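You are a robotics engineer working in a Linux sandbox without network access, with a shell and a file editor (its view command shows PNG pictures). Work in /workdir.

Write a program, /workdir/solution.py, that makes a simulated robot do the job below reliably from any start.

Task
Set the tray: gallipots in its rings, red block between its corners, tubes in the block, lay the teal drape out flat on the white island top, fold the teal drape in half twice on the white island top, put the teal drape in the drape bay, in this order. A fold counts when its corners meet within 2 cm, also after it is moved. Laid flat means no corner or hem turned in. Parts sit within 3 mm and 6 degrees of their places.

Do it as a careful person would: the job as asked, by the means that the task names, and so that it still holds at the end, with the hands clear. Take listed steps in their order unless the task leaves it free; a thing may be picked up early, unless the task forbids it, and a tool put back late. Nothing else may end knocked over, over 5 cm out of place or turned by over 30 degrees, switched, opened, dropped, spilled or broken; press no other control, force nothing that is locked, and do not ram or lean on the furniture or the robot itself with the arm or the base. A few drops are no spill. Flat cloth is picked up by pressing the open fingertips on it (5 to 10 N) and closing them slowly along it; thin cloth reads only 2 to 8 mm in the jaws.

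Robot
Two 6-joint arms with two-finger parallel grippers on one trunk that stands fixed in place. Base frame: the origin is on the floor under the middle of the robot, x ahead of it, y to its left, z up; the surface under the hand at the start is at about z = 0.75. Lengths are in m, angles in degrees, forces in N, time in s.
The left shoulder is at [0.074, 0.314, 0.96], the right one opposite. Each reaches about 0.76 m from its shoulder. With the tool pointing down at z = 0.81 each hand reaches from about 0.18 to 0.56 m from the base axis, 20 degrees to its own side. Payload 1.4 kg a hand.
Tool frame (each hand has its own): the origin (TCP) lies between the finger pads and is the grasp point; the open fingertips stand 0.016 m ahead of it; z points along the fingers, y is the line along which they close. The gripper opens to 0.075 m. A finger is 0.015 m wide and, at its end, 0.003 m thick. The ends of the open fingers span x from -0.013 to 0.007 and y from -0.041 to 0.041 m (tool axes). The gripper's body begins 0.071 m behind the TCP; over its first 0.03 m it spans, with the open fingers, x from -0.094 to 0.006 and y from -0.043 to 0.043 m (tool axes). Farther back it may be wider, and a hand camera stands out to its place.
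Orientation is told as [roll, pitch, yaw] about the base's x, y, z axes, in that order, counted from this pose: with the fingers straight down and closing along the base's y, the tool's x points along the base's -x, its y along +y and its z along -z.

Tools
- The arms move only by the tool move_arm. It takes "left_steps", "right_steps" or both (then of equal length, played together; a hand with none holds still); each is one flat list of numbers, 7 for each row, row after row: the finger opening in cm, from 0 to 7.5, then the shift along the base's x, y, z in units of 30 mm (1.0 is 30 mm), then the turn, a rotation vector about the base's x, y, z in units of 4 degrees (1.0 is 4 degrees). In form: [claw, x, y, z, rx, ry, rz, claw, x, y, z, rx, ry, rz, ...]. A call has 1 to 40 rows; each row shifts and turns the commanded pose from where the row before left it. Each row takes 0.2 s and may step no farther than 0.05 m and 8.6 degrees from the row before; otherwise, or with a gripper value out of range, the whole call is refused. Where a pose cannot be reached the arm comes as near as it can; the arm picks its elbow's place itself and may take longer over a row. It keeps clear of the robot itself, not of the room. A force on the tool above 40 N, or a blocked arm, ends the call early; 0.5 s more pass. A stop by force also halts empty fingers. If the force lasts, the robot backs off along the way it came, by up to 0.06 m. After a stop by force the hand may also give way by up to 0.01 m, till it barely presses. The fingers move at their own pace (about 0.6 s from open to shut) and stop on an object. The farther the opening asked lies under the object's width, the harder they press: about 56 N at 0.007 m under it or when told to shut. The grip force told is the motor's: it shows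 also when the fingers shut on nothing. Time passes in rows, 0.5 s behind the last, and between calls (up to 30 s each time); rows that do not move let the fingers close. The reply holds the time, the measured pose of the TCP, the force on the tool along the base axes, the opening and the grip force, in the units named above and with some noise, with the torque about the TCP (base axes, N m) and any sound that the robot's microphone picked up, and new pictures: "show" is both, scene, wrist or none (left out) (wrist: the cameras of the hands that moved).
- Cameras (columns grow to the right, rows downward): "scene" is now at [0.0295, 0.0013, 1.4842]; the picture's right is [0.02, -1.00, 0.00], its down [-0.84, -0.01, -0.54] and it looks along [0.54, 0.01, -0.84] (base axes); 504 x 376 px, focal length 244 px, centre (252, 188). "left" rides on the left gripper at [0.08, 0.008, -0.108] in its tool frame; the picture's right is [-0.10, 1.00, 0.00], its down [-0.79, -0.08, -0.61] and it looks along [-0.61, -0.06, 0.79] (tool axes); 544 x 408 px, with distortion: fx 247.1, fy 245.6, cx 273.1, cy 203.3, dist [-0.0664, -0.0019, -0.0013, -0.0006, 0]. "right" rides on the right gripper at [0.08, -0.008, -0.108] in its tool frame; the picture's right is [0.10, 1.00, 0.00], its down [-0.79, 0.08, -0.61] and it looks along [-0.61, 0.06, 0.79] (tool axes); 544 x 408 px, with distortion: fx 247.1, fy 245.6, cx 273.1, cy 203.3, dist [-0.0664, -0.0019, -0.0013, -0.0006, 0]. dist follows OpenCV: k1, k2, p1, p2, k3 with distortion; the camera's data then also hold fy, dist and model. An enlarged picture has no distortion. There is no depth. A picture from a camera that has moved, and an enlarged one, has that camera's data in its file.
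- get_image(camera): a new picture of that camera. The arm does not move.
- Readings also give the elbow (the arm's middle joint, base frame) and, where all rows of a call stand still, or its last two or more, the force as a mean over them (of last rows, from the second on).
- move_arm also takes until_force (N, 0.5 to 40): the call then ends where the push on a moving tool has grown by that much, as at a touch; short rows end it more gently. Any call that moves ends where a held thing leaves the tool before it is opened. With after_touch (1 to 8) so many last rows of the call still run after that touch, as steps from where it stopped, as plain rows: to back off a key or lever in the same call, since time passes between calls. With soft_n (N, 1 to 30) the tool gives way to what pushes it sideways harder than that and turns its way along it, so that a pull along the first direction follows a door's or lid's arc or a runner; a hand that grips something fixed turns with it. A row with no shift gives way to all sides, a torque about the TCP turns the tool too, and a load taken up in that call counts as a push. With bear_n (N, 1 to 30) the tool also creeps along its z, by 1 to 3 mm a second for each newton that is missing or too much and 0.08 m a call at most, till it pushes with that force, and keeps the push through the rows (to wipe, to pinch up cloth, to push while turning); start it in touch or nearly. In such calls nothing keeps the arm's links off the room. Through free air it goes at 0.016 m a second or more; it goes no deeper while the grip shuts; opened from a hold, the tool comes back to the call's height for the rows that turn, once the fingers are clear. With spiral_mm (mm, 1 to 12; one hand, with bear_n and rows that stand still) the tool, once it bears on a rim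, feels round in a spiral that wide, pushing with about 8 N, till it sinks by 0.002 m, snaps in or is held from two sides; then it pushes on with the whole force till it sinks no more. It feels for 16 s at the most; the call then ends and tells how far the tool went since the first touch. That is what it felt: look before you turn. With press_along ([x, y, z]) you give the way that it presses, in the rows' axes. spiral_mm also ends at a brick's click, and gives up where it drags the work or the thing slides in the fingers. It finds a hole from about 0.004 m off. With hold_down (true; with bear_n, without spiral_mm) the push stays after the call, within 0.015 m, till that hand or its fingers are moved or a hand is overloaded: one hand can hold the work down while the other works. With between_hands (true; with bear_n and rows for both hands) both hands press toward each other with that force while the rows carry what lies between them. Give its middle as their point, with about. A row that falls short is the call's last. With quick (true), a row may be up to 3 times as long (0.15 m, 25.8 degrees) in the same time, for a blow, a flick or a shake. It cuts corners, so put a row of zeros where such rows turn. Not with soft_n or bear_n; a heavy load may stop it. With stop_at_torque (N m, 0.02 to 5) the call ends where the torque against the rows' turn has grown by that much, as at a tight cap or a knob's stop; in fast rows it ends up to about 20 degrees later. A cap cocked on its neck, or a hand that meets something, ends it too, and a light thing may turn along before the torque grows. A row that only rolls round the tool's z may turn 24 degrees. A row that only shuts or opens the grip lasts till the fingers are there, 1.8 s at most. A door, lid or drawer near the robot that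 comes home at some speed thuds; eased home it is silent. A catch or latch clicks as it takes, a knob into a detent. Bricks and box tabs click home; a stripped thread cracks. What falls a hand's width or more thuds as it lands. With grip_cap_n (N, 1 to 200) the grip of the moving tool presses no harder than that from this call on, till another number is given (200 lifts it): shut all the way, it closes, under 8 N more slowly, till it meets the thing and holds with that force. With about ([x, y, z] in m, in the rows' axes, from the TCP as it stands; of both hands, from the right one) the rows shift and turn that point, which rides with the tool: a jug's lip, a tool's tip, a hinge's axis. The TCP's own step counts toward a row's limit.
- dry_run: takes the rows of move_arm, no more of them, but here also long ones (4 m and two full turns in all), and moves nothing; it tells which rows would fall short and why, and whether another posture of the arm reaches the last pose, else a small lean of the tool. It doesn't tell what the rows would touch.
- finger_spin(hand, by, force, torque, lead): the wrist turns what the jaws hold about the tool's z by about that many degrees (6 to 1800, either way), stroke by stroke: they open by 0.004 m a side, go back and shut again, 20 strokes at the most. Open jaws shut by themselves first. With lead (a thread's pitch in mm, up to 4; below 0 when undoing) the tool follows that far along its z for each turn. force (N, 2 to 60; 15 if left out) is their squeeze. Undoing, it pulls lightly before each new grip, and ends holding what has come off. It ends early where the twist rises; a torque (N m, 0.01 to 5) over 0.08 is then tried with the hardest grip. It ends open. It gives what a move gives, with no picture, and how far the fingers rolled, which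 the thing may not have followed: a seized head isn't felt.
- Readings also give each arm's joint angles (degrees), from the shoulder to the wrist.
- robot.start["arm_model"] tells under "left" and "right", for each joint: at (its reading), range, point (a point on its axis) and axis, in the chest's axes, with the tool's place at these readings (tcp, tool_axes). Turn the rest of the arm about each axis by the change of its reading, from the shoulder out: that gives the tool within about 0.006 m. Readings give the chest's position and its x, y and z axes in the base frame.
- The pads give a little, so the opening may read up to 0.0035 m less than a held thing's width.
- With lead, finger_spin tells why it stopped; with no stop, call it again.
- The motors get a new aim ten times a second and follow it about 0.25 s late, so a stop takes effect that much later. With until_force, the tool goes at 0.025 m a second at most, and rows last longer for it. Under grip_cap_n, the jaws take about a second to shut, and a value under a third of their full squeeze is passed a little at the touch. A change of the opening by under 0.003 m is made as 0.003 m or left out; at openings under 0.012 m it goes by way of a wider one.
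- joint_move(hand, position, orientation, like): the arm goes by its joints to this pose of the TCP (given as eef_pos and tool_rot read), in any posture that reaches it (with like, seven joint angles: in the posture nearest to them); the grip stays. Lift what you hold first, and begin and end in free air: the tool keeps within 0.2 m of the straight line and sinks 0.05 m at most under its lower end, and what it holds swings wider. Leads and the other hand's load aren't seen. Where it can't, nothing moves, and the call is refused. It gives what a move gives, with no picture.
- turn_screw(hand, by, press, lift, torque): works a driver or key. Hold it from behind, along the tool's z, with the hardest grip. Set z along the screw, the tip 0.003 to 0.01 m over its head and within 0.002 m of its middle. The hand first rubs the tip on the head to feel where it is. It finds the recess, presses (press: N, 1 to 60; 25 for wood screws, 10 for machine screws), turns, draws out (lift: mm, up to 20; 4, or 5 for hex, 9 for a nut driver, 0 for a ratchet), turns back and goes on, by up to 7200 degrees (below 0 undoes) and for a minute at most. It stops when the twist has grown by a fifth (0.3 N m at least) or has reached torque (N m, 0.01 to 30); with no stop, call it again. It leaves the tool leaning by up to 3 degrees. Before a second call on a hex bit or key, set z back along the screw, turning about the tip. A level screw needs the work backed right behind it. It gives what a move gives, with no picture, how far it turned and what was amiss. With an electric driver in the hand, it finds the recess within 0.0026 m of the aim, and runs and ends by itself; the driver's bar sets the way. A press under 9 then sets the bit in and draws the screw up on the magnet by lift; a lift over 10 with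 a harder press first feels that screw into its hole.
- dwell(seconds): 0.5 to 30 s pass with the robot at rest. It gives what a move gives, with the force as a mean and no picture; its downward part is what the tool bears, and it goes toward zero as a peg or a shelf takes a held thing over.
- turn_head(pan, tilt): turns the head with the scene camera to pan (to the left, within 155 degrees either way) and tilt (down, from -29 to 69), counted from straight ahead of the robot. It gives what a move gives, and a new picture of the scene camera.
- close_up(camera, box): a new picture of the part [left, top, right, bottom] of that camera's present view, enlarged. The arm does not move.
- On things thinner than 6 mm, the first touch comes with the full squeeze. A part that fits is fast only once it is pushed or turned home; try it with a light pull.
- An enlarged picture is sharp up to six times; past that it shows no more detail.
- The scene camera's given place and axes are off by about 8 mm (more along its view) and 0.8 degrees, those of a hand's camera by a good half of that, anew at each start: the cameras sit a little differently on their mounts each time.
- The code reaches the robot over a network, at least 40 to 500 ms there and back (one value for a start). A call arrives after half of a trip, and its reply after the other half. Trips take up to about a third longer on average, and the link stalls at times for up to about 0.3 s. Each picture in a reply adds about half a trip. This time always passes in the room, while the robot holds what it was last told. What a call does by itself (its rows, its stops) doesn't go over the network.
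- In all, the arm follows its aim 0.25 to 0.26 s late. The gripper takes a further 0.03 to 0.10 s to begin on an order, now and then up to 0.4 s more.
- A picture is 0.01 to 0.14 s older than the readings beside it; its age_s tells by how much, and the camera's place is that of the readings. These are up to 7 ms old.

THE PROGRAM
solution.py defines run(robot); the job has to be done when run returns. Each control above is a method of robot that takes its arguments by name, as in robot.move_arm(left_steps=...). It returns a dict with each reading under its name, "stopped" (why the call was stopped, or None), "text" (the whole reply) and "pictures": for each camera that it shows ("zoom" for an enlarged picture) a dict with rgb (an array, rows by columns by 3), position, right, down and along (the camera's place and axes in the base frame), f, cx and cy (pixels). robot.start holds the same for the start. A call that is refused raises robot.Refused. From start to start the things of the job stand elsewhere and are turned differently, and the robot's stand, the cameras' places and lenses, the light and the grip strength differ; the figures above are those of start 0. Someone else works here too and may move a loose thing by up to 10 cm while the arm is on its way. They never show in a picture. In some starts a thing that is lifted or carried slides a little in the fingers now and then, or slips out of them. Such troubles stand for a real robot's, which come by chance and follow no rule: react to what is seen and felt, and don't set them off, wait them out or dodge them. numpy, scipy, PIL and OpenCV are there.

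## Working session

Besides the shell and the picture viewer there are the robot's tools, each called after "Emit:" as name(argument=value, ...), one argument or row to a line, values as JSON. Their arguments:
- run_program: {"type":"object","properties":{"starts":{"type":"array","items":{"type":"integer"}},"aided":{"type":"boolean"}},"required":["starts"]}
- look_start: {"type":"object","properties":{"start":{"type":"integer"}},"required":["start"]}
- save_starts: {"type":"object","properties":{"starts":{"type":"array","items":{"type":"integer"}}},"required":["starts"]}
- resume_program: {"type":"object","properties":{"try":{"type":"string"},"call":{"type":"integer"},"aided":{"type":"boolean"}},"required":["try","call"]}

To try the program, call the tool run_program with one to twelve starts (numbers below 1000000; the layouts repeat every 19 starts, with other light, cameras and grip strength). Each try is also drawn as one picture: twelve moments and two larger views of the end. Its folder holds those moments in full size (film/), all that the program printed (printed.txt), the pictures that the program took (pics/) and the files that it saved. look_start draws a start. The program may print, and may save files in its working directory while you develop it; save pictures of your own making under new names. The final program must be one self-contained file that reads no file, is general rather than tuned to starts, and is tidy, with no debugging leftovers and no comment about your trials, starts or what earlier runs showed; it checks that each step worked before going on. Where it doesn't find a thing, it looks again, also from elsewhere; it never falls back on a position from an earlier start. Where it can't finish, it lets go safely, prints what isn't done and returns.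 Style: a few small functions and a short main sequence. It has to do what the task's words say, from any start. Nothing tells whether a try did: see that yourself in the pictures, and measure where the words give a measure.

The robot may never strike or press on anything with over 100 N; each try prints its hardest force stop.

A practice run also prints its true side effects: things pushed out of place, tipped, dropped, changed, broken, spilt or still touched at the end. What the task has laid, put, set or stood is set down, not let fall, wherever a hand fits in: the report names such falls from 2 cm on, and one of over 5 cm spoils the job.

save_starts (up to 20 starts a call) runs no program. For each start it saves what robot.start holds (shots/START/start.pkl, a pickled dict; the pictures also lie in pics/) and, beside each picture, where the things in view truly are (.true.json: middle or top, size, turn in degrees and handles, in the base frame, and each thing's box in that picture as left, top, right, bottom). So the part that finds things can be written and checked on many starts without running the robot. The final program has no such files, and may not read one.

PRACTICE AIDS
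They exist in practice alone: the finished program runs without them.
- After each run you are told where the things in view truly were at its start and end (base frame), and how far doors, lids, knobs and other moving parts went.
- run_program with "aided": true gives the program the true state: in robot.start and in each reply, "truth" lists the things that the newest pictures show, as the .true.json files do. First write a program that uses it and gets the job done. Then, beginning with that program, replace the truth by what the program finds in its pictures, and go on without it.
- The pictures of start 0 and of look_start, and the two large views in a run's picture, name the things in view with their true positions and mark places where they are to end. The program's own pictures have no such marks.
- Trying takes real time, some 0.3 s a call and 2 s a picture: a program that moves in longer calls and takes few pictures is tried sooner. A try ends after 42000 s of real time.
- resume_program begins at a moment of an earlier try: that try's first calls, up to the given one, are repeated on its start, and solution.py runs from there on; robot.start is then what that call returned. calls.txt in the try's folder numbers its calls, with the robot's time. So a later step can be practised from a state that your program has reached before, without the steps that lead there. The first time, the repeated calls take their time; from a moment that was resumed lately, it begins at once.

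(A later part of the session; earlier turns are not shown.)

```bash
cd /workdir && cat dev/p3_parts.py
```

```text
# ---------------------------------------------------------------- seeing the parts

def circle(radius, z, count=36):
    angles = np.linspace(0, 2 * np.pi, count, endpoint=False)
    return np.c_[radius * np.cos(angles), radius * np.sin(angles), np.full(count, z)]


def darkness(view):
    return -np.log(np.max(colours(view), axis=0) + 30) / 2


def redness(view):
    red, green, _ = colours(view)
    return (red - green) / (red + green + 20)


def pinkness(view):
    tint = redness(view)
    return 3.5 * cv2.GaussianBlur(np.maximum(tint, 0) * ~grown(tint > 0.33, max(2, round(0.0012 * view.lens[0, 0] / 0.17))), (0, 0), 0.8)


class Part:
    """A kind of part. Its frame is in the middle of its foot; `shape` spans what stands out in `tint`."""

    def __init__(self, name, size, shape, tint, grip_at, sunk, foot=TOP):
        self.name, self.size, self.shape, self.tint = name, np.array(size), np.vstack(shape), tint
        self.grip_at, self.sunk, self.foot = grip_at, sunk, foot

    def balls(self, pose):
        """Balls that cover the part."""
        spare = np.maximum(self.size - self.size[0], 0.008) / 2
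        middles = [[0, y, self.size[2] / 2 + z] for y in spare[1] * np.linspace(-1, 1, 3)
                   for z in spare[2] * np.linspace(-1, 1, 4)]
        return np.c_[placed(pose, middles), np.full(len(middles), self.size[0] / 2)]


GALLIPOT = Part("gallipot", [0.042, 0.042, 0.03], circle(0.0199, 0.03), darkness, 0.027, MARK_HEIGHT)
BLOCK = Part("red block", [0.032, 0.06, 0.028],
             [[x, y, z] for x in (-0.0159, 0.0159) for y in (-0.0298, 0.0298) for z in (0, 0.028)], redness, 0.026, MARK_HEIGHT)
TUBE = Part("tube", [0.018, 0.018, 0.08], [circle(0.0068, 0.019), circle(0.0068, 0.0385)], pinkness, 0.072, 0.023, FLOOR)
HOLE = Part("hole", [0.018, 0.018, 0], circle(0.009, 0), darkness, 0, 0)
HOLES = np.array([[0, -0.016, 0.005], [0, 0.016, 0.005]])


def hull_sides(pixels):
    """The corners of the convex hull of some pixels, with each side's run and outward normal."""
    corners = pixels[cv2.convexHull(pixels.astype(np.float32), returnPoints=False)[:, 0]]
    runs = np.roll(corners, -1, axis=0) - corners
    return corners, runs, unit(runs[:, ::-1] * [1, -1] + 1e-9)


def edges_round(view, tint, pixels, reach, skip, thin):
    """The clearest edges or thin lines, so many pixels in or out from a hull, that lie against something light.

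    Sides between two corners that are marked in `skip` are left out.
    """
    corners, runs, normals = hull_sides(pixels)
    skip = np.isin(corners[:, 0], pixels[skip, 0])
    ends = np.r_[0, np.cumsum(np.linalg.norm(runs, axis=1) * ~(skip & np.roll(skip, -1)))]
    places = np.interp(np.linspace(0, ends[-1], 120, endpoint=False), ends, np.arange(len(ends)))
    side, steps = places.astype(int), np.arange(-reach - 2, reach + 2.1, 0.5)
    lines = (corners[side] + runs[side] * (places % 1)[:, None])[:, None] + normals[side][:, None] * steps[:, None]
    profile = sample(tint, lines)
    if thin:
        profile = cv2.blur(profile, (1, 3)) - 0.9 * cv2.blur(profile, (17, 3))
    fall = profile[:, :-6] - profile[:, 6:]
    best, top = fall.argmax(1), fall.max(1)
    weight = np.maximum(fall - 0.6 * top[:, None], 0) * (np.abs(np.arange(fall.shape[1]) - best[:, None]) < 5)
    edges = np.einsum("ij,ijk->ik", weight, lines[:, 3:-3]) / (weight.sum(1, keepdims=True) + 1e-9)
    beyond = sample(view.rgb[..., 0], (edges + 2 * normals[side])[None])[0]
    return edges[(top > 0.07) & (best % (fall.shape[1] - 1) > 0) & (beyond > 50) & view.shows(edges)]


def fit_part(views, part, pose, doubts, footless=False):
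    """The part's pose near a guess that is doubtful by so much along and about its axes; or None."""
    shape, doubts, change = part.shape, np.array(doubts), np.zeros(6)
    skip = footless & (shape[:, 2] < shape[:, 2].max())
    tints = {view: part.tint(view) for view in views}
    pixel = {view: np.linalg.norm(placed(pose, shape.mean(0)) - view.origin) / view.lens[0, 0] for view in views}

    def moved(change):
        return pose @ frame(UP * part.grip_at + change[:3], turn(change[3:])) @ frame(-UP * part.grip_at)

    def misses(view, change):
        corners, _, normals = hull_sides(view.project(placed(moved(change), shape)))
        return (edges[view] @ normals.T - (corners * normals).sum(1)).max(1) * pixel[view]

    def costs(change):
        return np.concatenate([scale * np.arctan(misses(view, change) / scale) / (pixel[view] + 0.0005)
                               for view in views] + [change / doubts])
    for reach in (0.008, 0.004, 0.002, 0.0012):
        edges = {view: edges_round(view, tints[view], view.project(placed(moved(change), shape)), reach / pixel[view], skip,
                                   part is GALLIPOT) for view in views}
        if min(map(len, edges.values())) < 30:
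            return None
        scale = max(reach / 3, *pixel.values())
        change = least_squares(costs, change, x_scale=doubts, max_nfev=15).x
    spare = [np.sum(np.abs(misses(view, change)) < max(0.0004, pixel[view])) - 40 - 15000 * pixel[view] for view in views]
    log(quality(spare))
    return moved(change) if min(spare) > 0 else None


def rim_votes(view, grid):
    """How well a gallipot's rim, with something dark inside, shows round each point of a millimetre grid."""
    blur = max(0.5, 0.0004 * view.lens[0, 0] / np.linalg.norm(view.origin - grid[0, 0]))
    red, _, blue = (view.sample(colour, grid) for colour in colours(view, blur))
    shade, votes, dark = np.log(red + 20), [], []
    slope = cv2.Sobel(shade, -1, 0, 1) + 1j * cv2.Sobel(shade, -1, 1, 0)
    edges = slope ** 2 / (np.abs(slope) ** 2 + 0.25) * ~grown(np.abs(blue - red) > 0.3 * (blue + red + 20), 2)
    for way in circle(1, 0, 32)[:, :2]:
        inner, rim, outer = (-np.round(way * radius).astype(int) for radius in (16, 20, 25))
        votes.append(cv2.GaussianBlur(np.roll((edges / complex(*way) ** 2).real, rim, (0, 1)), (0, 0), 1.2))
        dark.append(np.clip((np.roll(shade, outer, (0, 1)) - np.roll(shade, inner, (0, 1))) / 0.3, -1, 1))
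    return (np.mean(votes, 0) - np.std(votes, 0) / 2 + np.mean(dark, 0) / 15) * view.shows(view.project(grid))


def rim_guesses(view, low, high, depths=(0,)):
    """Where gallipots stand between two corners of a level patch, or so much nearer; the clearest first."""
    grid = grid_of(*map(np.arange, low[:2], high[:2], [0.001] * 2), FLOOR + GALLIPOT.size[2])
    sight, found, poses = unit(view.origin - grid.mean((0, 1))), [], []
    for depth in depths:
        votes = rim_votes(view, grid + sight * depth)
        peaks = (votes >= cv2.dilate(votes, np.ones((31, 31)))) & (votes > 0.13)
        found += zip(-votes[peaks], (grid[peaks] + sight * depth - UP * GALLIPOT.size[2]).tolist())
    for _, point in sorted(found):
        poses += [frame(point)] * all(apart(pose[:3, 3], point) > 0.035 for pose in poses)
    return poses


def patch_guesses(view, part):
    """Where patches of the part's tint and of about its size show."""
    for blob in blobs(part.tint(view) > 0.25, 12):
        points = view.on_level(pixels_of(blob), part.foot + part.shape[:, 2].mean())
        middle, sides, angle = cv2.minAreaRect(flat_points(points))
        if 0.5 < min(sides) / np.ptp(part.shape[:, 0]) < 2.5:
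            yaw = wrapped(angle + 90 * (sides[0] > sides[1]), 180) if part is BLOCK else 0
            yield frame(level(middle, part.foot), turn(UP * np.radians(yaw)))


def find_parts(view, part, low, high, height_doubt=0.0003, known=()):
    """The poses of all parts of a kind that stand between two corners of a level patch."""
    guesses = rim_guesses(view, low - 0.03, high + 0.03, (-0.01, 0, 0.01)) if part is GALLIPOT else patch_guesses(view, part)
    tilt = 0.04 if part is GALLIPOT else 1e-3
    doubts = [0.01, 0.01, height_doubt, tilt, tilt, 0.3 if part is BLOCK else 1e-3]
    poses = (fit_part([view], part, guess, doubts) for guess in (*known, *guesses)
             if np.all((low[:2] < guess[:2, 3]) & (guess[:2, 3] < high[:2])))
    return [pose for pose in poses if pose is not None]


def around(point, radius):
    return point + radius * np.vstack([np.eye(3), -np.eye(3)])


def apart(a, b):
    return np.linalg.norm((a - b)[..., :2], axis=-1)


def nearest(poses, point):
    return min(poses, key=lambda pose: apart(pose[:3, 3], point), default=None)


def upright(point, yaw):
    return frame(point, turn(UP * np.radians(yaw)))


def survey_parts(rig, tray):
    """The poses of the parts on and beside the tray, kind by kind, as the head sees them."""
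    low, high = tray[:3, 3] - [0.13, 0.15, 0], tray[:3, 3] + [0.48, 0.3, 0]
    view = rig.zoom([low, high, level([low[0], high[1]], TOP + 0.06), level([high[0], low[1]], TOP)])
    return {GALLIPOT: rim_guesses(view, low, high)[:len(RINGS)]} | {part: find_parts(view, part, low, high) for part in (BLOCK, TUBE)}


def sight_hole(view, tray, hole):
    """The tray's frame, shifted across the line of sight so that this hole lies where it shows."""
    for part, place, doubt in ((BLOCK, CORNERS, 0.004), (HOLE, hole + UP * TUBE.sunk, 0.0007)):
        seen = fit_part([view], part, tray @ frame(place), [doubt] * 3 + [0.001, 0.001, 0.02], True)
        if seen is not None:
            sight = unit(seen[:3, 3] - view.origin)
            tray = shifted(tray, np.cross(sight, np.cross(seen[:3, 3] - placed(tray, place), sight)))
    return tray


# ---------------------------------------------------------------- setting the parts

PLACES = [(GALLIPOT, RINGS[1]), (GALLIPOT, RINGS[0]), (BLOCK, CORNERS), (TUBE, CORNERS + HOLES[0]), (TUBE, CORNERS + HOLES[1])]
FINGER = [[-0.002, 0.012], [-0.008, 0], [0.003, 0], [-0.02, -0.02], [-0.006, -0.02], [0.008, -0.02],
          [-0.038, -0.045], [-0.02, -0.045], [0, -0.045], [0.018, -0.045]]


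def rim_balls(tray):
    rim = np.vstack([np.linspace(a, b, 24) for a, b in zip(TRAY_RIM, np.roll(TRAY_RIM, 1, axis=0))])
    return np.c_[placed(tray, rim) - UP * 0.006, np.full(len(rim), 0.01)]


def finger_balls(hand, opening):
    points = [[x, side * (opening / 2 + 0.001), z] for x, z in FINGER for side in (-1, 1)]
    return np.c_[placed(hand, points), np.full(len(points), 0.005)]


def backed(hand, distance):
    return shifted(hand, unit(UP - hand[:3, 2]) * distance)


def easiest(arm, options):
    """The first of some lists of poses that the arm takes at ease, else the least awkward one."""
    best = (np.inf, None)
    for poses in options:
        strain = max(arm.strain(pose) for pose in poses)
        if strain == 0:
            return poses
        best = min(best, (strain, poses), key=lambda found: found[0])
    if best[1] is None:
        raise Failed(f"a place is out of the {arm.side} arm's reach")
    return best[1]


def choose_part(rig, tray, step):
    """Where the part for this step stands; all else on the table becomes an obstacle."""
    part, place = PLACES[step]
    for _ in head_views(rig):
        found = survey_parts(rig, tray)
        log('NOTE survey', [len(x) for x in found.values()])
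        done = [kind.balls(tray @ frame(spot)) for kind, spot in PLACES[:step]]
        loose = [pose for pose in found[part]
                 if all(kind is not part or apart(pose[:3, 3], placed(tray, spot)) > 0.02 for kind, spot in PLACES[:step])]
        chosen = nearest(loose, placed(tray, place))
        if chosen is not None:
            others = [kind.balls(pose) for kind in found for pose in found[kind] if apart(pose[:3, 3], chosen[:3, 3]) > 0.02]
            rig.left.obstacles = np.vstack([rim_balls(tray), *done, *others])
            return chosen
    raise Failed(f"no {part.name} was found standing free")


def choose_grasp(arm, part, pose):
    """The handiest pose of the hand round a part that leaves the fingers room."""
    point = placed(pose, UP * part.grip_at)
    yaws = arm.bearing(point) + np.array([0, -25, 25, -50, 50, -75, 75])
    if part is BLOCK:
        yaws = [wrapped(heading(pose[:3, 0]), 180)]
    hands = (hand_pose(point, yaw, lean) for yaw in yaws for lean in range(0, 51, 5))
    return easiest(arm, ([hand, shifted(hand, UP * 0.04), backed(hand, 0.09)] for hand in hands
                         if ball_gap(finger_balls(hand, arm.opening), arm.obstacles) > -0.005 * (part is BLOCK)))[0]


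def check_held(arm, part):
    if abs(arm.width - part.size[1]) > 0.005:
        raise Slipped(f"the {part.name} is not in the fingers")


def take(rig, arm, part, pose):
    """Closes in on a part, looking at it again and again, and lifts it; returns its pose in the hand."""
    arm.opening = min(OPEN, part.size[1] + 0.02)
    hand = choose_grasp(arm, part, pose)
    rig.travel({arm: backed(hand, 0.09)})
    for back in (0.035, 0, None):
        view = rig.zoom(around(placed(pose, part.shape.mean(0)), 0.05), arm)
        doubt = 0.03 if back else 0.012
        seen = nearest(find_parts(view, part, pose[:3, 3] - doubt, pose[:3, 3] + doubt, 0.01, [pose] * (not back)), pose[:3, 3])
        log('NOTE see', part.name, view.n, QUALITY, None if seen is None else (seen[:3, 3] * 1000).round(1))
        if seen is None:
            raise Slipped(f"the {part.name} is not where it was seen")
        twist = wrapped(heading(seen[:3, 1]) - heading(hand[:3, 1]), 180) if part is BLOCK else 0
        hand = frame(placed(seen, UP * part.grip_at), turn(UP * np.radians(twist)) @ hand[:3, :3])
        pose = upright(seen[:3, 3], heading(hand[:3, 1]) - 90)
        if back is not None:
            if rig.move({arm: [backed(hand, back)]}, speed=0.06):
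                raise Slipped(f"the hand met something on its way to the {part.name}")
            rig.settle({arm: backed(hand, back)}, 0.002, 2)
    held = np.linalg.inv(arm.pose) @ pose
    held[1, 3] = 0
    rig.grip([arm], 0, grip_cap_n=20)
    log('NOTE width', arm.width, 'lean', np.degrees(np.arccos(-hand[2, 2])).round(), 'J3', np.degrees(arm.angles[2]).round())
    check_held(arm, part)
    rig.move({arm: [shifted(hand, UP * (0.042 if part is TUBE else 0.03))]}, speed=0.05)
    check_held(arm, part)
    return held


def bring(rig, arm, part, held, tray, place):
    """Carries the part over its place, no higher than need be; returns how it is to be turned on the tray."""
    spins = {GALLIPOT: (0, -25, -50, -90), BLOCK: (0, 180), TUBE: (-50, -70, -90)}[part]
    hand = np.linalg.inv(held)
    end, = easiest(arm, ([tray @ upright(place, spin) @ hand] for spin in spins))
    start = arm.pose
    for height in TOP + np.array([0.03, 0.05, 0.07, 0.1]):
        way = np.linspace(level((start @ held)[:3, 3], height), level(placed(tray, place), height), 40)
        below = apart(way[:, None], arm.obstacles[:, :3]).min(0) < part.size[1] / 2 + arm.obstacles[:, 3] + 0.008
        if np.max(arm.obstacles[below, 2:].sum(1), initial=0) < height - 0.004:
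            break
    over = shifted(end, UP * max(height - (end @ held)[2, 3], part.sunk + (0.03 if part is TUBE else 0.02)))
    rig.move({arm: [backed(start, max(0, height - (start @ held)[2, 3])), over]}, speed=0.12)
    check_held(arm, part)
    return heading((np.linalg.inv(tray) @ end @ held)[:3, 0])


def watch(rig, part, pose, tray, goal, doubts, footless):
    """The poses of a part, or None, and of the tray, as the left hand sees them; both hands look at a tube."""
    points, views = np.vstack([around(placed(at, UP * 0.02), 0.055) for at in (pose, tray @ goal)]), []
    for arm in rig.arms if part is TUBE else [rig.left]:
        view = rig.zoom(points, arm)
        if part is TUBE:
            seen = sight_hole(view, tray, goal[:3, 3])
        else:
            whole = rig.look(arm)
            marks = sight_marks(whole, tray, 0.01)
            seen = whole.pose @ np.linalg.inv(marks[0]) if marks else tray
        log('NOTE place', view.n, (gap(tray @ goal, seen @ goal) * 1000).round(1)[:3])
        tray = seen if arm is rig.left else tray
        view.pose = tray @ np.linalg.inv(seen) @ view.pose
        views.append(view)
    seen = fit_part(views, part, pose, doubts, footless)
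    if seen is None and part is TUBE:
        seen = fit_part(views[1:], part, pose, doubts, footless)
    log('NOTE part', QUALITY, None if seen is None else (gap(pose, seen) * ([1000] * 3 + [57.3] * 3)).round(1))
    log(check(part, tray, pose if seen is None else seen))
    return seen, tray


def levers_of(arm, point):
    """How a point that rides with the hand moves as base, shoulder and elbow turn."""
    joints, axes, _ = arm.chain(arm.angles + arm.offsets)
    return np.cross(axes, point - joints)[:3].T


def line_up(rig, arm, foot, mouth, play):
    """Sets base and elbow so that the shoulder alone takes a point in the hand to a mouth just below it.

    Slow joints go in jerks, so this is done by trial; returns the number of trials. A blocked hand backs off.
    """
    way = np.sign(arm.way[:3])
    for count in range(80):
        point = placed(arm.pose, foot)
        levers, above = levers_of(arm, point), point[2] - mouth[2]
        short = np.linalg.solve(levers, mouth - point)
        aside = np.linalg.norm(levers - np.outer(levers[:, 1], levers[2] / levers[2, 1]), axis=0)
        step = np.clip(short * 0.7, -0.006, 0.006) * (np.abs(short) * aside > play)
        step[1] = (np.sign(0.011 - above) + np.sign(0.002 - above)) * 0.0006 / levers[2, 1]
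        log('creep', (1000 * (point - mouth)).round(1), (short * aside * 1000).round(1), np.degrees(arm.aim - arm.angles).round(2))
        if not (step.any() or way.any()) or arm.width < 0.005:
            break
        if np.abs(arm.aim - arm.angles)[:3].max() > 0.033:
            rig.move({arm: [shifted(arm.pose, UP * 0.012)]}, speed=0.05, learn=False)
            break
        rig.play({arm: [arm.aim + np.r_[step + (np.sign(step) - way) * FRICTION[:3] / 2, 0, 0, 0]]})
        way, arm.way = np.sign(step), np.zeros(6)
    log('NOTE creep', count, (1000 * (point - mouth)).round(1))
    return count


def sink(rig, arm, foot, ends):
    """Takes a point in the hand through these places with the wrist at rest; returns how far it fell short."""
    point, aim, aims = placed(arm.pose, foot), arm.aim, []
    levers = levers_of(arm, point)
    for run in np.diff([point, *ends], axis=0):
        count = 1 + int(np.linalg.norm(run) / 0.004)
        step = np.r_[np.linalg.solve(levers, run) / count, 0, 0, 0]
        way = np.sign(step) * (np.abs(step) > 0.002)
        aim, arm.way = aim + (way - arm.way) * FRICTION / 2, way
        aims += [aim + step * (index + 1) for index in range(count)]
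        aim = aims[-1]
    rig.play({arm: aims})
    log('NOTE sink', (1000 * (placed(arm.pose, foot) - ends[-1])).round(1))
    return (placed(arm.pose, foot) - ends[-1])[2]


def put(rig, arm, part, held, tray, goal):
    """Lowers the held part into its place, looking at both on the way; begins anew if it catches on the rim."""
    for _ in range(8):
        for looks in range(6):
            seen, tray = watch(rig, part, arm.pose @ held, tray, goal, [0.004, 0.002, 0.004, 0.02, 0.05, 0.02], part is TUBE)
            held = held if seen is None else np.linalg.inv(arm.pose) @ seen
            mouth, foot = placed(tray @ goal, UP * part.sunk), held[:3, 3]
            arc = levers_of(arm, mouth)[:, 1] / levers_of(arm, mouth)[2, 1]
            if not looks:
                over = upright(mouth + arc * 0.013, heading((tray @ goal)[:3, 0]))
                rig.move({arm: [over @ np.linalg.inv(held)]}, speed=0.05)
            trials = line_up(rig, arm, foot, mouth, 0.0004 + 0.0001 * looks if part is TUBE and looks else 0.001)
            check_held(arm, part)
            if looks and (not trials or part is not TUBE):
                break
        point, depth = placed(arm.pose, foot), min(part.sunk, 0.008)
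        if sink(rig, arm, foot, [point - arc * (point[2] - mouth[2] + 0.0015), mouth - UP * depth]) < depth / 2:
            sink(rig, arm, foot, [mouth - UP * (part.sunk - 0.001)])
            return tray
        rig.move({arm: [shifted(arm.pose, UP * 0.022)]}, speed=0.05, learn=False)
    raise Failed(f"the {part.name} does not go into its place")


def stands_in_hole(rig, arm, tray, goal):
    """Whether this hand sees a tube's tint straight over the hole."""
    view = rig.zoom(around(placed(tray @ goal, UP * 0.02), 0.055), arm)
    axis = placed(sight_hole(view, tray, goal[:3, 3]) @ goal, [np.outer(np.linspace(0.028, 0.036, 5), UP)])
    log('NOTE sits tube', np.median(view.sample(pinkness(view), axis)))
    return np.median(view.sample(pinkness(view), axis)) > 0.18


def sits(rig, arm, part, tray, goal):
    """Lets go of the part, and tells whether it stands in its place; one that leans on the rim is nudged in."""
    hand, top = arm.pose, frame(UP * part.size[2])
    for _ in range(4):
        rig.grip([arm], min(OPEN, part.size[1] + 0.012))
        rig.move({arm: [shifted(hand, UP * 0.035)]}, speed=0.05, learn=False)
        if part is TUBE:
            return all(stands_in_hole(rig, eye, tray, goal) for eye in rig.arms)
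        pose, tray = watch(rig, part, tray @ goal, tray, goal, [0.004, 0.004, 0.0002, 0.1, 0.1, 0.1], True)
        off = np.ones(6) if pose is None else gap(tray @ goal @ top, pose @ top)
        log('NOTE sits', (off * ([1000] * 3 + [57.3] * 3)).round(1))
        if np.linalg.norm(off[:2]) < 0.002 and np.linalg.norm(off[3:]) < 0.085:
            return True
        if np.linalg.norm(off[:2]) > 0.008:
            break
        log('NOTE key nudge')
        rig.move({arm: [hand]}, speed=0.05, learn=False)
        rig.grip([arm], 0)
        rig.move({arm: [shifted(arm.pose, unit(level(off, 0)) * 0.004)]}, speed=0.02, learn=False)
    return False


def withdraw(rig, arm):
    """Opens the fingers and takes the hand up and back to its resting place."""
    if arm.opening == 0:
        rig.grip([arm], min(OPEN, arm.width + 0.014))
    rise = max(0, TOP + 0.125 - arm.point[2])
    pose = backed(arm.pose, rise)
    if not arm.solve(pose, arm.angles)[1]:
        pose = shifted(arm.pose, unit(UP - toward(arm.bearing(arm.point))) * rise)
    rig.move({arm: [pose]}, speed=0.12)
    rig.travel({arm: rest_pose(arm)})


def set_part(rig, tray, step):
    part, place = PLACES[step]
    arm = rig.left
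    for _ in range(6):
        try:
            pose = choose_part(rig, tray, step)
            if part is TUBE:
                rig.travel({rig.right: hand_pose(placed(tray, place) + UP * 0.16 - toward(50) * 0.19, 50, 17)})
            held = take(rig, arm, part, pose)
            goal = upright(place, bring(rig, arm, part, held, tray, place))
            seated = sits(rig, arm, part, put(rig, arm, part, held, tray, goal), goal)
        except Slipped:
            log('NOTE key SLIPPED', sys.exc_info()[1])
            seated = False
        for hand in rig.arms if part is TUBE else [arm]:
            withdraw(rig, hand)
        if seated:
            return
    raise Failed(f"a {part.name} would not sit in its place")


def set_tray(rig, tray):
    for step in range(len(PLACES)):
        set_part(rig, tray, step)
        log(stage(rig, tray, f'part{step}'))
    for arm in rig.arms:
        arm.obstacles = np.vstack([rim_balls(tray), *(part.balls(tray @ frame(place)) for part, place in PLACES)]) + [0, 0, 0, 0.003]
    rig.grip([rig.left], OPEN, grip_cap_n=200)
```

```bash
cd /workdir && cat dev/p5_drape.py
```

```text
# ---------------------------------------------------------------- holding the drape by a hem

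FINGER_END = 0.016
EMPTY = 0.0008                 # shut jaws that read less hold no cloth
TWO_LAYERS = (0.00205, 0.0036)  # what they read on two flat layers
BITE, BESIDE = 0.0365, 0.008   # a hem is taken with one finger so far inside it and one so far beside it
LEANS, ROLLS = np.arange(-36, 73, 6), np.arange(-42, 91, 6)
LOW_TILTS = [(lean, roll) for lean in range(0, 49, 6) for roll in (54, 48, 42)]


class Hold:
    """A hand's place on a hem, so far along it from a corner; `inward` points across the hem into the cloth."""

    def __init__(self, arm, corner, along, reach, inward, yaw=-90, lean=0):
        self.arm, self.corner, self.along, self.reach, self.inward = arm, corner, along, reach, inward
        self.yaw, self.lean, self.roll = yaw, lean, 0

    @property
    def tip(self):
        return placed(self.arm.pose, [0, 0, FINGER_END])

    def pose(self, tip, lean, roll):
        """The tool's pose, leaning along the hem and rolled inwards about it, with the fingertips there."""
        upright = hand_pose(tip, heading(self.inward) + self.yaw, lean)
        axes = turn(np.cross(self.inward, UP) * np.radians(roll)) @ upright[:3, :3]
        return frame(tip - axes @ [0, 0, FINGER_END], axes)

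    def place(self, corner):
        """Where the fingertips belong when the corner lies there."""
        return level(corner + (self.along + self.inward) * self.reach, TOP)

    def sight(self, view, doubt):
        """Finds the corner, and the hand's place on the hem, in a picture; tells whether both show."""
        points = teal_outline(view)
        corner = sight_corner(points, self.corner, self.along, self.inward, doubt) if self.reach else self.corner
        hem = None if corner is None else sight_hem(points, corner + self.along * self.reach, self.inward)
        if hem is not None:
            self.corner, self.hem = corner, level(hem, TOP)
        return hem is not None

    def ease(self, tips, roll, other, rolls=ROLLS, force=0):
        """The lean and roll nearest to the wanted ones that reach these places at ease beside the other arm."""
        best = (np.inf, None)
        for cost, *tilt in sorted((1.5 * abs(a - self.lean) + abs(b - roll), a, b) for a in LEANS for b in rolls):
            if cost >= best[0]:
                break
            for tip in tips:
                cost += self.arm.strain(self.pose(tip, *tilt), other, force) / len(tips) if cost < best[0] else 0
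            best = min(best, (cost, tilt), key=lambda option: option[0])
        if best[1] is None:
            raise Failed(f"the drape is out of the {self.arm.side} arm's reach")
        return best[1]


def look_at_hem(rig, hold, tilt):
    """Brings the hand over its place on the hem, and returns a picture that shows the corner."""
    arm = hold.arm
    for back, doubt in ((0.07, 0.04), (0.15, 0.12), (0.07, 0.04), (0.11, 0.04), (0.15, 0.04)):
        tip = level(hold.corner + hold.along * hold.reach + hold.inward * 0.01, TOP)
        away = unit(UP * 0.4 - hold.pose(tip, *hold.ease([tip], tilt, NO_BALLS))[:3, 2])
        over = tip + away * back
        rig.travel({arm: hold.pose(over, *hold.ease([tip + UP * 0.01, over], tilt, rig.hull_beside(arm)))})
        view = rig.look(arm)
        if hold.sight(view, doubt) and doubt < 0.05:
            return view
    raise Slipped("the drape's hem was not where it had been seen")


def scoop(rig, hold):
    """Presses one fingertip on the cloth, and sweeps the hem up against it with the other."""
    arm, force = hold.arm, 10
    for bite in BITE + np.array([0, 0.003, 0.006, 0.009]):
        arm.opening = opening = bite + BESIDE
        widths = np.r_[np.arange(opening, 0.0115, -0.005), 0]
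        tilts = np.degrees(0.0006 / np.maximum(widths, 0.02))
        view, aim = look_at_hem(rig, hold, tilts[0]), bite + 0.0015
        for excess in np.arange(0.002, 0.009, 0.001):
            tip = hold.hem + hold.inward * (aim - opening / 2)
            lean, _ = hold.ease([tip, tip + hold.inward * opening / 2], tilts[0], rig.hull_beside(arm), tilts[:1], force)
            lower = rig.press(arm, hold.pose(tip, lean, tilts[0]), force)
            view.refresh()
            hold.sight(view, 0.04)
            off = (hold.tip - hold.hem) @ hold.inward + opening / 2 - bite
            log('NOTE press', arm.side, round(lower, 4), 'lean', lean, 'off', round(off, 4), 'J3', round(np.degrees(arm.angles[2])))
            if abs(lower) < 0.004 and -0.0015 < off < excess:
                break
            aim -= np.clip(off / 2, -0.002, 0.002) * (abs(lower) < 0.004)
        inner = level(hold.tip + hold.inward * opening / 2, TOP)
        poses = [hold.pose(inner - hold.inward * max(width, 0.003) / 2, lean, tilt) for width, tilt in zip(widths, tilts)]
        if rig.play({arm: arm.aims(poses[1:], -force * UP)}, {arm: widths[1:]}):
            rig.grip([arm], 0)
        poses = [shifted(pose, UP * 0.012) for pose in poses]
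        rig.move({arm: poses[-1:]}, speed=0.05, learn=False)
        hold.taken = (inner - hold.hem) @ hold.inward
        log('NOTE scoop', arm.side, arm.width, 'taken', round(hold.taken, 4), 'reach', round((inner - hold.corner) @ hold.along, 4))
        if arm.width > EMPTY:
            hold.reach, hold.start, hold.lean = (inner - hold.corner) @ hold.along, inner, lean
            return
        rig.play({arm: arm.aims(poses[::-1], np.zeros(3))}, {arm: widths[::-1]})
        rig.move({arm: [shifted(poses[0], UP * 0.04)]})
    raise Failed("the drape's hem could not be picked up")


def gather(rig, hold, slant):
    """Sets a fingertip on the table on either side of a corner, and shuts them on all its layers."""
    arm, force = hold.arm, 9
    for hold.reach in hold.reach + np.array([0, 0.003, 0.006]):
        arm.opening, hold.lean = min(OPEN, 3 * hold.reach + 0.028), 6
        view, hold.lean = look_at_hem(rig, hold, 0), slant
        for _ in range(4):
            lean, _ = hold.ease([hold.place(hold.corner)], 0, rig.hull_beside(arm), [0], force)
            lower = rig.press(arm, hold.pose(hold.place(hold.corner), lean, 0), force)
            view.refresh()
            hold.sight(view, 0.04)
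            if max(abs(lower), apart(hold.tip, hold.place(hold.corner))) < 0.004:
                break
        pose, hold.start = hold.pose(level(hold.tip, TOP), lean, 0), level(hold.tip, TOP)
        widths = np.r_[np.arange(arm.opening - 0.008, 0.0115, -0.008), 0]
        if rig.play({arm: arm.aims([pose] * len(widths), -force * UP)}, {arm: widths}):
            rig.grip([arm], 0)
        log('NOTE key gather', arm.side[0], arm.width, 'lean', lean, ((hold.tip - hold.corner) @ np.c_[hold.inward, hold.along] * 1000).round())
        taken = (hold.tip - hold.corner) @ (hold.inward + hold.along) / 2
        rig.move({arm: [shifted(pose, UP * 0.012)]}, speed=0.05, learn=False)
        if arm.width > EMPTY:
            hold.reach, hold.taken, hold.lean = taken, taken, lean
            return
        rig.grip([arm], OPEN)
        rig.move({arm: [shifted(pose, UP * 0.05)]})
    raise Failed("the drape's corner could not be picked up")


def lower_finger(hold, tilt, along, inward, up, opening=OPEN):
    """The pose of the rolled hand that has its lower fingertip so far along, inwards and up from the corner."""
    across = hold.inward * np.cos(np.radians(tilt[1])) + UP * np.sin(np.radians(tilt[1]))
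    tip = level(hold.corner, TOP + up) + hold.along * along + hold.inward * inward
    return hold.pose(tip + across * (opening / 2 + 0.003), *tilt)


def easiest_tilt(rig, hold, steps):
    """The least strain with which the lower finger takes these steps, and the lean and roll for it."""
    other = rig.hull_beside(hold.arm) - [0, 0, 0, 0.008]
    return min((max(hold.arm.strain(lower_finger(hold, tilt, *step), other) for step in steps)
                + 0.1 * abs(tilt[0] - 24) - tilt[1], tilt) for tilt in LOW_TILTS)


def face_corner(rig, hold, last_step):
    """Sets the lower finger on the top in front of the corner, and finds the corner from there."""
    arm, points, beside = hold.arm, survey_drape(rig), (0.01, -0.028)
    arm.opening, hold.corner = OPEN, points[(points @ (hold.along + hold.inward)).argmin()]
    _, tilt = easiest_tilt(rig, hold, [(*beside, 0), last_step])
    log('PEEK', _N[0]); log('NOTE trace', arm.side[0], tilt, mm(hold.corner[:2]))
    rig.travel({arm: lower_finger(hold, tilt, *beside, 0.05)})
    rig.feel_top(arm, lower_finger(hold, tilt, *beside, 0), 4)
    seen = sight_corner(teal_outline(rig.look(arm)), hold.corner, hold.along, hold.inward, 0.05)
    hold.corner = hold.corner if seen is None else seen


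def slip_under(rig, hold, holder, depth, space):
    """Slides the lower finger aslant under the hem beside the hand that holds it up; tells whether cloth covers it now."""
    arm, (far, aside) = hold.arm, (holder.tip - hold.corner) @ np.c_[hold.along, hold.inward]
    ways = []
    for along in far - space - np.array([0, 0.006, 0.015, 0.025, 0.035]):
        hem = (aside - holder.taken) * along / far
        steps = np.array([(0, -0.042, 0.022), (0, -0.016, 0.018), (0, -0.011, 0.002), (-0.055, depth - 0.012, 0)]) + (along, hem, 0)
        strain, tilt = easiest_tilt(rig, hold, steps)
        ways.append((strain - 2000 * along, tilt, steps, level(hold.corner + hold.along * along + hold.inward * hem, TOP + 0.008)))
    _, tilt, steps, guess = min(ways, key=lambda way: way[0])
    hold.lean, hold.roll = tilt
    log('NOTE trace in', mm([far, aside, far - steps[0][0]]), tilt)
    if rig.move({arm: [shifted(arm.pose, UP * 0.015), lower_finger(hold, tilt, *steps[0])]}, 0.08):
        return False
    hem = sight_hem(teal_outline(rig.look(arm), guess[2]), guess, hold.inward, 0.04)
    log('PEEKB', _N[0]); log('NOTE key hem', None if hem is None else mm((hem - guess) @ hold.inward))
    poses = [shifted(lower_finger(hold, tilt, *step), 0 if hem is None else hem - guess) for step in steps]
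    if rig.move({arm: poses[1:3]}, 0.06):
        return False
    log(TRUTH and log('PEEKS', rig.look(holder.arm).n) or None); log(TRUTH and log('PEEKD', rig.look(arm).n) or None)
    if rig.move({arm: poses[2:]}, 0.05, -0.6 * UP):
        return False
    view = rig.look(arm)
    log('PEEKE', _N[0])
    finger = [[(0, np.copysign(y, -arm.pose[2, 1]), 0.008) for y in np.linspace(0.035, 0.045, 11)]]
    return view.sample(teal_mask(view).astype(np.float32), placed(arm.pose, finger)).min() > 0.5


def raised(hold, height):
    """Where a hand holds its corner up so that the hem runs taut to the other corner."""
    return hold.start + (hold.inward + hold.along / 3) * height ** 2 / 0.2 + UP * height


def run_to_corner(rig, hold, steps):
    """Runs the lower finger along under the hem, and shuts the jaws on the corner; tells whether they hold two layers."""
    arm, (_, tilt) = hold.arm, easiest_tilt(rig, hold, [steps[0], steps[-1]])
    halfway = lower_finger(hold, np.mean([tilt, (hold.lean, hold.roll)], 0), 0.06, steps[0][1] + 0.006, 0.001)
    poses, (hold.lean, hold.roll) = [lower_finger(hold, tilt, *step) for step in steps], tilt
    if rig.move({arm: [halfway, poses[0]]}, speed=0.05, push=-1.5 * UP):
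        return False
    log(TRUTH and log('PEEKC', rig.look(arm).n) or None)
    if rig.play({arm: arm.aims(poses, np.zeros(3))}, {arm: [step[3] for step in steps]}):
        rig.grip([arm], 0)
    log('NOTE key traced', arm.side[0], arm.width); peek(rig, arm); pairs(rig, 't')
    return TWO_LAYERS[0] < arm.width < TWO_LAYERS[1]


def take_corner(rig, hold, holder, lift, space):
    """Takes a corner by its faces, while the other hand holds the hem up so high and so far from where the finger enters."""
    for height, depth in ((lift, 0.028), (lift + 0.004, 0.032)):
        steps = [(0.02, depth, 0.007 * (1 - width / OPEN), width) for width in (*np.arange(OPEN, 0.012, -0.01), 0)]
        carry(rig, {holder: [raised(holder, height)]}, speed=0.08)
        face_corner(rig, hold, steps[-1])
        if slip_under(rig, hold, holder, depth, space) and run_to_corner(rig, hold, steps):
            hold.reach, hold.taken, hold.start = 0.023, 0.014, level(hold.tip, TOP)
            return
        log('NOTE key missed')
        hold.arm.opening = max(hold.arm.opening, 0.02)
        carry(rig, {hold: hold.tip + np.array([[0, 0.005], [0.045, 0.01], [0.045, 0.07]]) @ [-hold.inward, UP]}, speed=0.06)
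        rest(rig, [hold.arm])
    raise Slipped("the drape's corner could not be taken between the fingers")


def carry(rig, ways, tilts=None, speed=0.12, push=(0, 0, 0)):
    """Takes the fingertips of each hold through its points, all in step; tilts holds yaw, lean and roll for each."""
    last, paths = {hold: hold.tip for hold in ways}, {hold.arm: [] for hold in ways}
    hulls = {arm: arm.hull(arm.angles + arm.offsets) for arm in rig.arms}
    for index, ends in enumerate(zip(*ways.values())):
        count = int(max(np.linalg.norm(end - last[hold]) for hold, end in zip(ways, ends)) / (0.6 * speed)) + 1
        for hold, tilt in zip(ways, np.broadcast_to(tilts[index], (2, 3)) if tilts else []):
            hold.yaw, hold.lean, hold.roll = tilt
        for tips in np.linspace(list(last.values()), ends, count + 1)[1:]:
            for hold, tip in zip(ways, tips):
                arm, other = hold.arm, hulls[rig.other(hold.arm)]
                pose = hold.pose(tip, *hold.ease([tip], hold.roll, other))
                paths[arm].append(pose)
                hulls[arm] = arm.hull(arm.solve(pose)[0] + arm.offsets)
        last = dict(zip(ways, ends))
    if rig.move(paths, speed=speed, push=push) or any(hold.arm.opening == 0 and hold.arm.width < EMPTY for hold in ways):
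        raise Slipped("the drape slipped out of the fingers")


def settle_tips(rig, ends):
    for _ in range(2):
        off = {hold: [end] for hold, end in ends.items() if np.linalg.norm(end - hold.tip) > 0.0015}
        if off:
            carry(rig, off)


def let_go(rig, ends, opening=0.06, stroke=()):
    """Opens the fingers at these places just over the top, so that the hem unrolls, and withdraws by way of a stroke."""
    settle_tips(rig, ends)
    log(note_release(rig, ends))
    arms = [hold.arm for hold in ends]
    rig.grip(arms, opening, round(opening / 0.02))
    way = np.array([*stroke, (0.03, 0.09)] if stroke else [(0, 0.06), (0, 0.11)])
    carry(rig, {hold: level(hold.tip, TOP) + way @ [hold.inward, UP] for hold in ends}, speed=0.06 if stroke else 0.12)
    rest(rig, arms)


def rest(rig, arms):
    for arm in arms[::-1]:
        rig.travel({arm: rest_pose(arm)})


# ---------------------------------------------------------------- sliding the drape under the fingertips

def touch_cloth(rig, arm, point, force, opening=0.012, yaw=None, lean=0, roll=0):
    """Presses the fingertips on the cloth, rolled away from the shoulder by so much, and returns the hand's place."""
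    tip, bearing = level(point, CLOTH), arm.bearing(point)
    hold = Hold(arm, tip, toward(bearing + 90), 0, toward(bearing), 0 if yaw is None else yaw - bearing, lean)
< truncated lines 271-310 >
...ead(rig, tray):
    """Lifts the drape by its near hem till it hangs free, swings it out and lays it down towards the robot."""
    left, right = within_reach(rig)
    across = unit(left - right)
    inward = np.cross(across, UP)
    holds = [Hold(rig.left, left, -across, 0.015, inward), Hold(rig.right, right, across, 0.015, inward)]
    for hold in holds:
        scoop(rig, hold)
    high = DRAPE[0] - holds[0].taken + V('clear', 0.045)
    carry(rig, {hold: [hold.start + inward * 0.1 + UP * 0.17, hold.start + inward * 0.12 + UP * high] for hold in holds},
          [(-90, 0, 20), (-90, 0, 60)])
    rim = placed(tray, TRAY_RIM).min(0)
    corner = level([max(0.262, rim[0] - 0.017), rim[1] - 0.037], TOP)
    span, run = DRAPE[1] + 0.006 - holds[0].reach - holds[1].reach, 0.625 - corner[0]
    for hold in holds:
        hold.inward, hold.lean = toward(0), 0
    ends = {hold: corner + [hold.taken, -holds[0].reach - aside, 0] for hold, aside in zip(holds, (0, span))}
    carry(rig, {hold: [end + [run - 0.135, 0, high]] for hold, end in ends.items()}, [(-90, 0, 75)])
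    rig.call("dwell", seconds=1.5)
    log(hang(rig))
    path = np.array([[run, 0, high], [run, 0, high - V('drop', 0.026)], [run, 0, high - 0.07], [run - 0.025, 0, run - 0.025],
                     [0.2, 0, 0.225], [0.04, 0, 0.07]])
    carry(rig, {hold: end + path for hold, end in ends.items()}, [(-90, 0, roll) for roll in (75, 75, 75, 70, 45, 36)], speed=0.23)
    ends = {hold: end + [0.006, 0, 0.028] for hold, end in ends.items()}
    carry(rig, {hold: [end] for hold, end in ends.items()}, speed=0.08)
    let_go(rig, ends)


def draw_out(rig, other, end, beside, length):
    """Draws the corner at the end of a side outwards if a ridge keeps that side short of its length."""
    way, short = unit(end - other), length - np.linalg.norm(end - other)
    if short > 0.012:
        log('NOTE key draw', mm(short))
        slide_cloth(rig, rig.right, end - way * 0.06 + unit(beside - end) * 0.045, way * min(short - 0.004, 0.05))
        rest(rig, [rig.right])


def lay_flat(rig, tray):
    for _ in range(4):
        spread(rig, tray)
        for order in (1, -1, None):
            points = survey_drape(rig)
            log('PEEK', _N[0]); corners()
            if has_size(points, DRAPE, 0.015):
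                log('NOTE key blunt', np.array(blunt_corners(points)).astype(int))
                if not any(blunt_corners(points)):
                    return
                break
            if order:
                log('NOTE key smooth', order)
                for side in ([0, 3, 2], [1, 2, 3]):
                    draw_out(rig, *four_corners(points)[::order][side], DRAPE[0])
    raise Failed("the drape would not lie flat")


def far_corner(view, hold, guess, doubts):
    """The corner that lies across the cloth from this hold, as near to the guess as it shows; or None."""
    points = teal_outline(view)
    sightings = [sight_corner(points, guess, hold.along, -hold.inward, doubt) for doubt in doubts]
    return next((corner for corner in sightings if corner is not None), None)


def near_holds(rig, reach, yaw=-90):
    left, right, far_right, far_left = four_corners(survey_drape(rig))
    way = unit(far_left + far_right - left - right)
    across = np.cross(way, UP)
    return [Hold(*place, reach, way, yaw) for place in zip(rig.arms, (left, right), (across, -across))]


class Fold:
    """Two held corners on their way to the free ones; the fingers let go so far aside and short of these as leads tell."""

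    def __init__(self, rig, holds, length, leads):
        self.rig, self.holds, self.leads, self.way = rig, holds, leads, holds[0].inward
        self.length, self.taken = length, np.mean([hold.taken for hold in holds])
        self.half = length / 2 - 0.018 - self.taken
        self.free, self.views = {}, {}

    def draw_up(self, far, tilts):
        """Lifts the held corners till the free ones are drawn to this distance from the robot."""
        near = np.mean([hold.corner[0] for hold in self.holds])
        ahead, high = 0.25 - near - self.taken, self.length + 0.325 - self.taken - far
        rise = np.array([[0, 0.06], [ahead, self.half], [ahead, high], [ahead + 0.03, self.half]]) @ [self.way, UP]
        carry(self.rig, {hold: hold.start + hold.along * 0.003 + rise for hold in self.holds}, tilts)
        self.free = {hold: hold.corner + self.way * (far - near) for hold in self.holds}

    def sight(self, hold, view, doubts=(0.06, 0.1)):
        """Looks for the corner on which this hold is to land; one that has not been seen yet is taken to move with it."""
        corner = far_corner(view, hold, self.free[hold], doubts)
        log(note_free(hold, corner, self.free))
        if corner is not None:
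            self.views[hold], shift = view, corner - self.free[hold]
            for other in set(self.holds) - set(self.views) | {hold}:
                self.free[other] = self.free[other] + shift

    def ends(self, height):
        return {hold: level(self.free[hold], TOP + height) + hold.along * (hold.reach + aside) - self.way * (hold.taken + short)
                for hold, (aside, short) in zip(self.holds, self.leads)}

    def close_in(self, stages, tilts=None):
        """Takes the hands through places so far short of their ends and so high."""
        carry(self.rig, {hold: end + np.array(stages) @ [-self.way, UP] for hold, end in self.ends(0).items()}, tilts, 0.09)

    def lay_over(self, *stages):
        for stage in (None, *stages):
            if stage:
                self.close_in([self.half * np.array(stage)])
            for hold in self.holds[::-1]:
                self.sight(hold, self.rig.look(hold.arm))

    def feel(self):
        """Touches the lower half with each hand, and sights the corners again from the height that this tells."""
        for hold in self.holds:
            pose = hold.arm.pose
            self.rig.feel_top(hold.arm, shifted(pose, UP * (TOP + 0.006 - hold.tip[2])), 4)
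            self.rig.move({hold.arm: [pose]}, speed=0.05, learn=False)
            if hold in self.views:
                self.views[hold].refresh()
                self.sight(hold, self.views[hold])
            self.sight(hold, self.rig.look(hold.arm), [0.016])
            log('PEEKF', _N[0])

    def home_in(self, height):
        """Takes both hands on by what the right one sees of the loose corners, and returns where they end."""
        right = self.holds[1]
        self.close_in([(0.004, height)])
        for _ in range(3):
            self.sight(right, self.rig.look(right.arm), [0.016])
            shift = self.ends(height)[right] - right.tip
            ends = {hold: level(hold.tip + shift, TOP + height) for hold in self.holds}
            log('NOTE key home', mm(shift))
            if np.linalg.norm(shift[:2]) < 0.003:
                break
            settle_tips(self.rig, ends)
        return ends


def check_size(rig, sides, play, fault):
    if not has_size(survey_drape(rig), sides, play):
        raise Failed(fault)


def flip_hem(rig, spot, way, clear):
    """Pins the cloth with one fingertip, and opens the other one along it to push a turned hem over."""
    arm, force, widths = rig.left if spot[1] > -0.08 else rig.right, 7, np.linspace(0.015, OPEN, 13)
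    hold, tilts = Hold(arm, spot, np.cross(way, UP), 0, way), np.degrees(clear / widths)
    lean, _ = hold.ease([spot, spot + way * 0.06], tilts[-1], rig.hull_beside(arm), tilts[-1:], force)
    poses = [hold.pose(level(spot, CLOTH) + way * width / 2, lean, tilt) for width, tilt in zip(widths, tilts)]
    arm.opening = widths[0]
    rig.travel({arm: shifted(poses[0], UP * 0.04)})
    rig.feel_top(arm, poses[0], force)
    rig.play({arm: arm.aims(poses[1:], -force * UP)}, {arm: widths[1:]})
    log(TRUTH and log('PEEKL', rig.look(arm).n) or None)
    carry(rig, {hold: level(hold.tip, CLOTH) + np.array([[0, 0.007], [0.02, 0.009], [0.02, 0.05]]) @ [way, UP]}, speed=0.05)
    rest(rig, [arm])


def unroll_hem(rig):
    """Turns the hem of the folded drape's upper half out, wherever it has stayed turned back."""
    for share, clear in ((30, 0.0015), (85, 0.0008), (50, 0.0003), (15, 0), (70, -0.0005), (30, -0.001), (None, None)):
        view, points = picture_drape(rig)
        corners = four_corners(points)
        lip, way = turned_hem(view, corners), unit([-1, -1, 1, 1] @ corners)
        if not len(lip):
            return
        log('NOTE key lip', len(lip)); log('PEEK', _N[0]); pairs(None, 'key')
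        if share:
            asides, backs = ((lip - corners[3]) @ np.c_[np.cross(way, UP), -way]).T
            aside = np.percentile(asides, share, method="nearest")
            back = np.percentile(backs[np.abs(asides - aside) < 0.02], 85) + 0.028
            flip_hem(rig, corners[3] + np.cross(way, UP) * np.clip(aside, 0.025, DRAPE[1] - 0.025) - way * back, way, clear)
    raise Failed("the drape's hem stays turned back")


def fold_once(rig, tray):
    holds = near_holds(rig, 0.015)
    for hold in holds[::-1]:
        scoop(rig, hold)
    fold = Fold(rig, holds, DRAPE[0], V('leads1', [(0.001, 0.013), (0.006, 0.0)]))
    fold.draw_up(max(0.46, tray[0, 3] + 0.145), [(-90, 0, 0)] * 4)
    fold.lay_over((0.5, 0.7), (0.27, 0.5))
    fold.close_in([(0.02, 0.047), (0, 0.027)], [[(-90, 30, roll), (-90, 0, roll)] for roll in (-18, -30)])
    let_go(rig, fold.ends(0.027))
    unroll_hem(rig)
    check_size(rig, DRAPE / [2, 1], 0.025, "the corners of the first fold do not meet")


def left_bound(tray):
    """How far to the left the folded drape may swing, well clear of the tray and within both hands' reach."""
    return placed(tray, TRAY_RIM)[:, 1].min() / 3 - 0.035


def turn_strip(rig, tray):
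    """Turns the folded drape to the right by a quarter, sliding it under the fingertips of both hands."""
    corners = four_corners(survey_drape(rig))
    turned = heading(max([[1, -1, -1, 1], [-1, -1, 1, 1]] @ corners, key=np.linalg.norm)) - 90
    knots = np.add(V('knots', [[0.42, -0.235, -30], [0.445, -0.215, -60], [0.455, -0.165, -94]]), [0, left_bound(tray), 0])
    knots = np.vstack([[*corners.mean(0)[:2], turned], knots[[*(knots[:2, 2] < turned), True]]])
    path = np.vstack([knots[0], *(np.linspace(a, b, 4)[1:] for a, b in zip(knots, knots[1:]))])
    lefts, rights = np.swapaxes([placed(upright(level(place, CLOTH), place[2]), V('spots', [[-0.075, 0.075, 0], [0.01, -0.128, 0]]))
                                 for place in path], 0, 1)
    left = touch_cloth(rig, rig.left, lefts[0], 4, 0.004, V('left_yaw', -18), roll=V('left_roll', 24))
    right = touch_cloth(rig, rig.right, rights[0], 4, 0.004, V('turn_yaw', 75), lean=12)
    tilts = [[(left.yaw + angle * V('follow', 1.25), 0, V('left_roll', 24)), (right.yaw + angle, 12, 0)] for angle in path[1:, 2] - path[0, 2]]
    carry(rig, {left: lefts[1:], right: rights[1:]}, tilts, V('turn_speed', 0.08), -4 * UP)
    lift_fingers(rig, [left, right])
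    rest(rig, rig.arms)


def make_room(rig, tray):
    """Slides the turned strip away, so that both hands fit in at its near end."""
    corners = four_corners(survey_drape(rig))
    shift = [min(0.43, tray[0, 3] + 0.11) - corners[:2, 0].min(), left_bound(tray) - 0.085 - corners[0, 1], 0]
    slide_cloth(rig, rig.right, corners.mean(0) - [0, 0.016, 0], shift)
    rest(rig, [rig.right])
    draw_out(rig, *four_corners(survey_drape(rig))[:3], STRIP[1])
    check_size(rig, STRIP, 0.04, "the first fold came apart as the drape was turned")


def take_end(rig):
    """Takes both corners at the near end of the strip by their faces: each hand holds the end up for the other."""
    holds = left, right = near_holds(rig, 0.012, -45)
    corners, right.yaw = [hold.corner for hold in holds], 90
    gather(rig, left, V('slant', 30))
    carry(rig, {left: [raised(left, height) for height in (0.02, 0.035, 0.046)]}, [(-55, 42, 0), (-72, 48, 0), (-90, 60, -12)], 0.1)
    take_corner(rig, right, left, V('lift', 0.045), V('space', 0.026))
    carry(rig, {left: [raised(left, 0.035), raised(left, 0.012) - left.inward * 0.012],
                right: [raised(right, 0.025), raised(right, 0.04)]},
          [[(-70, 36, 0), (90, 36, 30)], [(-45, 30, 0), (90, 54, 0)]], 0.08)
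    let_go(rig, {left: left.tip}, 0.05)
    log(pairs(rig, 'g'))
    left.yaw = -90
    take_corner(rig, left, right, 0.044, 0.042)
    for hold, corner in zip(holds, corners):
        hold.corner, hold.start = corner, hold.place(corner)
    return holds


def fold_again(rig, tray):
    make_room(rig, tray)
    tilts = [[(-90, 24, roll), (90, 24, roll)] for roll in (24, 0, 0, 0, -24, -36)]
    fold = Fold(rig, take_end(rig), DRAPE[1], V('leads2', [(0.01, 0.026), (0.0, 0.015)]))
    fold.draw_up(0.46, tilts[:4])
    log(None); BOX[0] = fold.free[fold.holds[1]] + [[0.07, 0.25, 0], [-0.19, -0.08, 0]]
    fold.lay_over((0.54, 0.7), (0.33, 0.5))
    fold.close_in([(0.022, 0.035), (0.012, 0.018)], tilts[4:])
    fold.feel()
    let_go(rig, fold.home_in(0.018), 0.04, [(0.02, 0.022), (0.035, 0.037)])
    log('PEEKZ', rig.zoom(BOX.pop()).n); BOX.append(None)
    check_size(rig, DRAPE[::-1] / 2, 0.032, "the corners of the second fold do not meet")


def press_crease(rig):
    """Presses the open fingertips on the crease, all along it."""
    points = survey_drape(rig)
    left, right = four_corners(points)[:2]
    along, last = unit(right - left), apart(left, right) - OPEN - 0.016
    for start in (0, 0.025, 0.05, last):
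        spot = left + along * (start + OPEN / 2 + 0.008)
        edge = sight_hem(points, spot, np.cross(UP, along))
        spot = (spot if edge is None else edge) + np.cross(UP, along) * 0.008
        lift_fingers(rig, [touch_cloth(rig, rig.right, spot, 8, opening=OPEN, yaw=heading(along) + 90)])
    rest(rig, [rig.right])


def stow(rig, tray):
    """Slides the packet beside the bay, and draws it over the rim by the corner where its creases meet."""
    press_crease(rig)
    corners = four_corners(survey_drape(rig))
    log(pairs(None, 'key p', FOUR))
    slide_cloth(rig, rig.right, corners.mean(0), level(placed(tray, BAY + [-0.01, -0.2, 0]), CLOTH) - corners[0])
    rest(rig, [rig.right])
    hold = near_holds(rig, V('stow_reach', 0.014), -45)[0]
    log(pairs(None, 'key s', FOUR))
    gather(rig, hold, 42)
    log(pairs(rig, 'key h', FOUR))
    path = placed(tray, BAY + [[0.035, -0.19, 0.04], [0.07, -0.125, 0.05], [0.045, -0.02, 0.04], [0.005, 0.062, 0.03],
                               [-0.072, 0.095, 0.014]])
    carry(rig, {hold: path}, [(yaw, 24, 0) for yaw in (-58, -78, -74, -65, -54)], 0.08)
    log(pairs(rig, 'key c', FOUR))
    let_go(rig, {hold: path[-1]})
    points = placed(np.linalg.inv(tray), survey_drape(rig)) - BAY
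    log('NOTE key bay', mm(points.min(0)[:2]), mm(points.max(0)[:2])); pairs(None, 'key b', FOUR)
    if np.abs(points[:, :2]).max() > BAY_HALF + 0.02:
        raise Failed("the drape does not lie within its bay")
```

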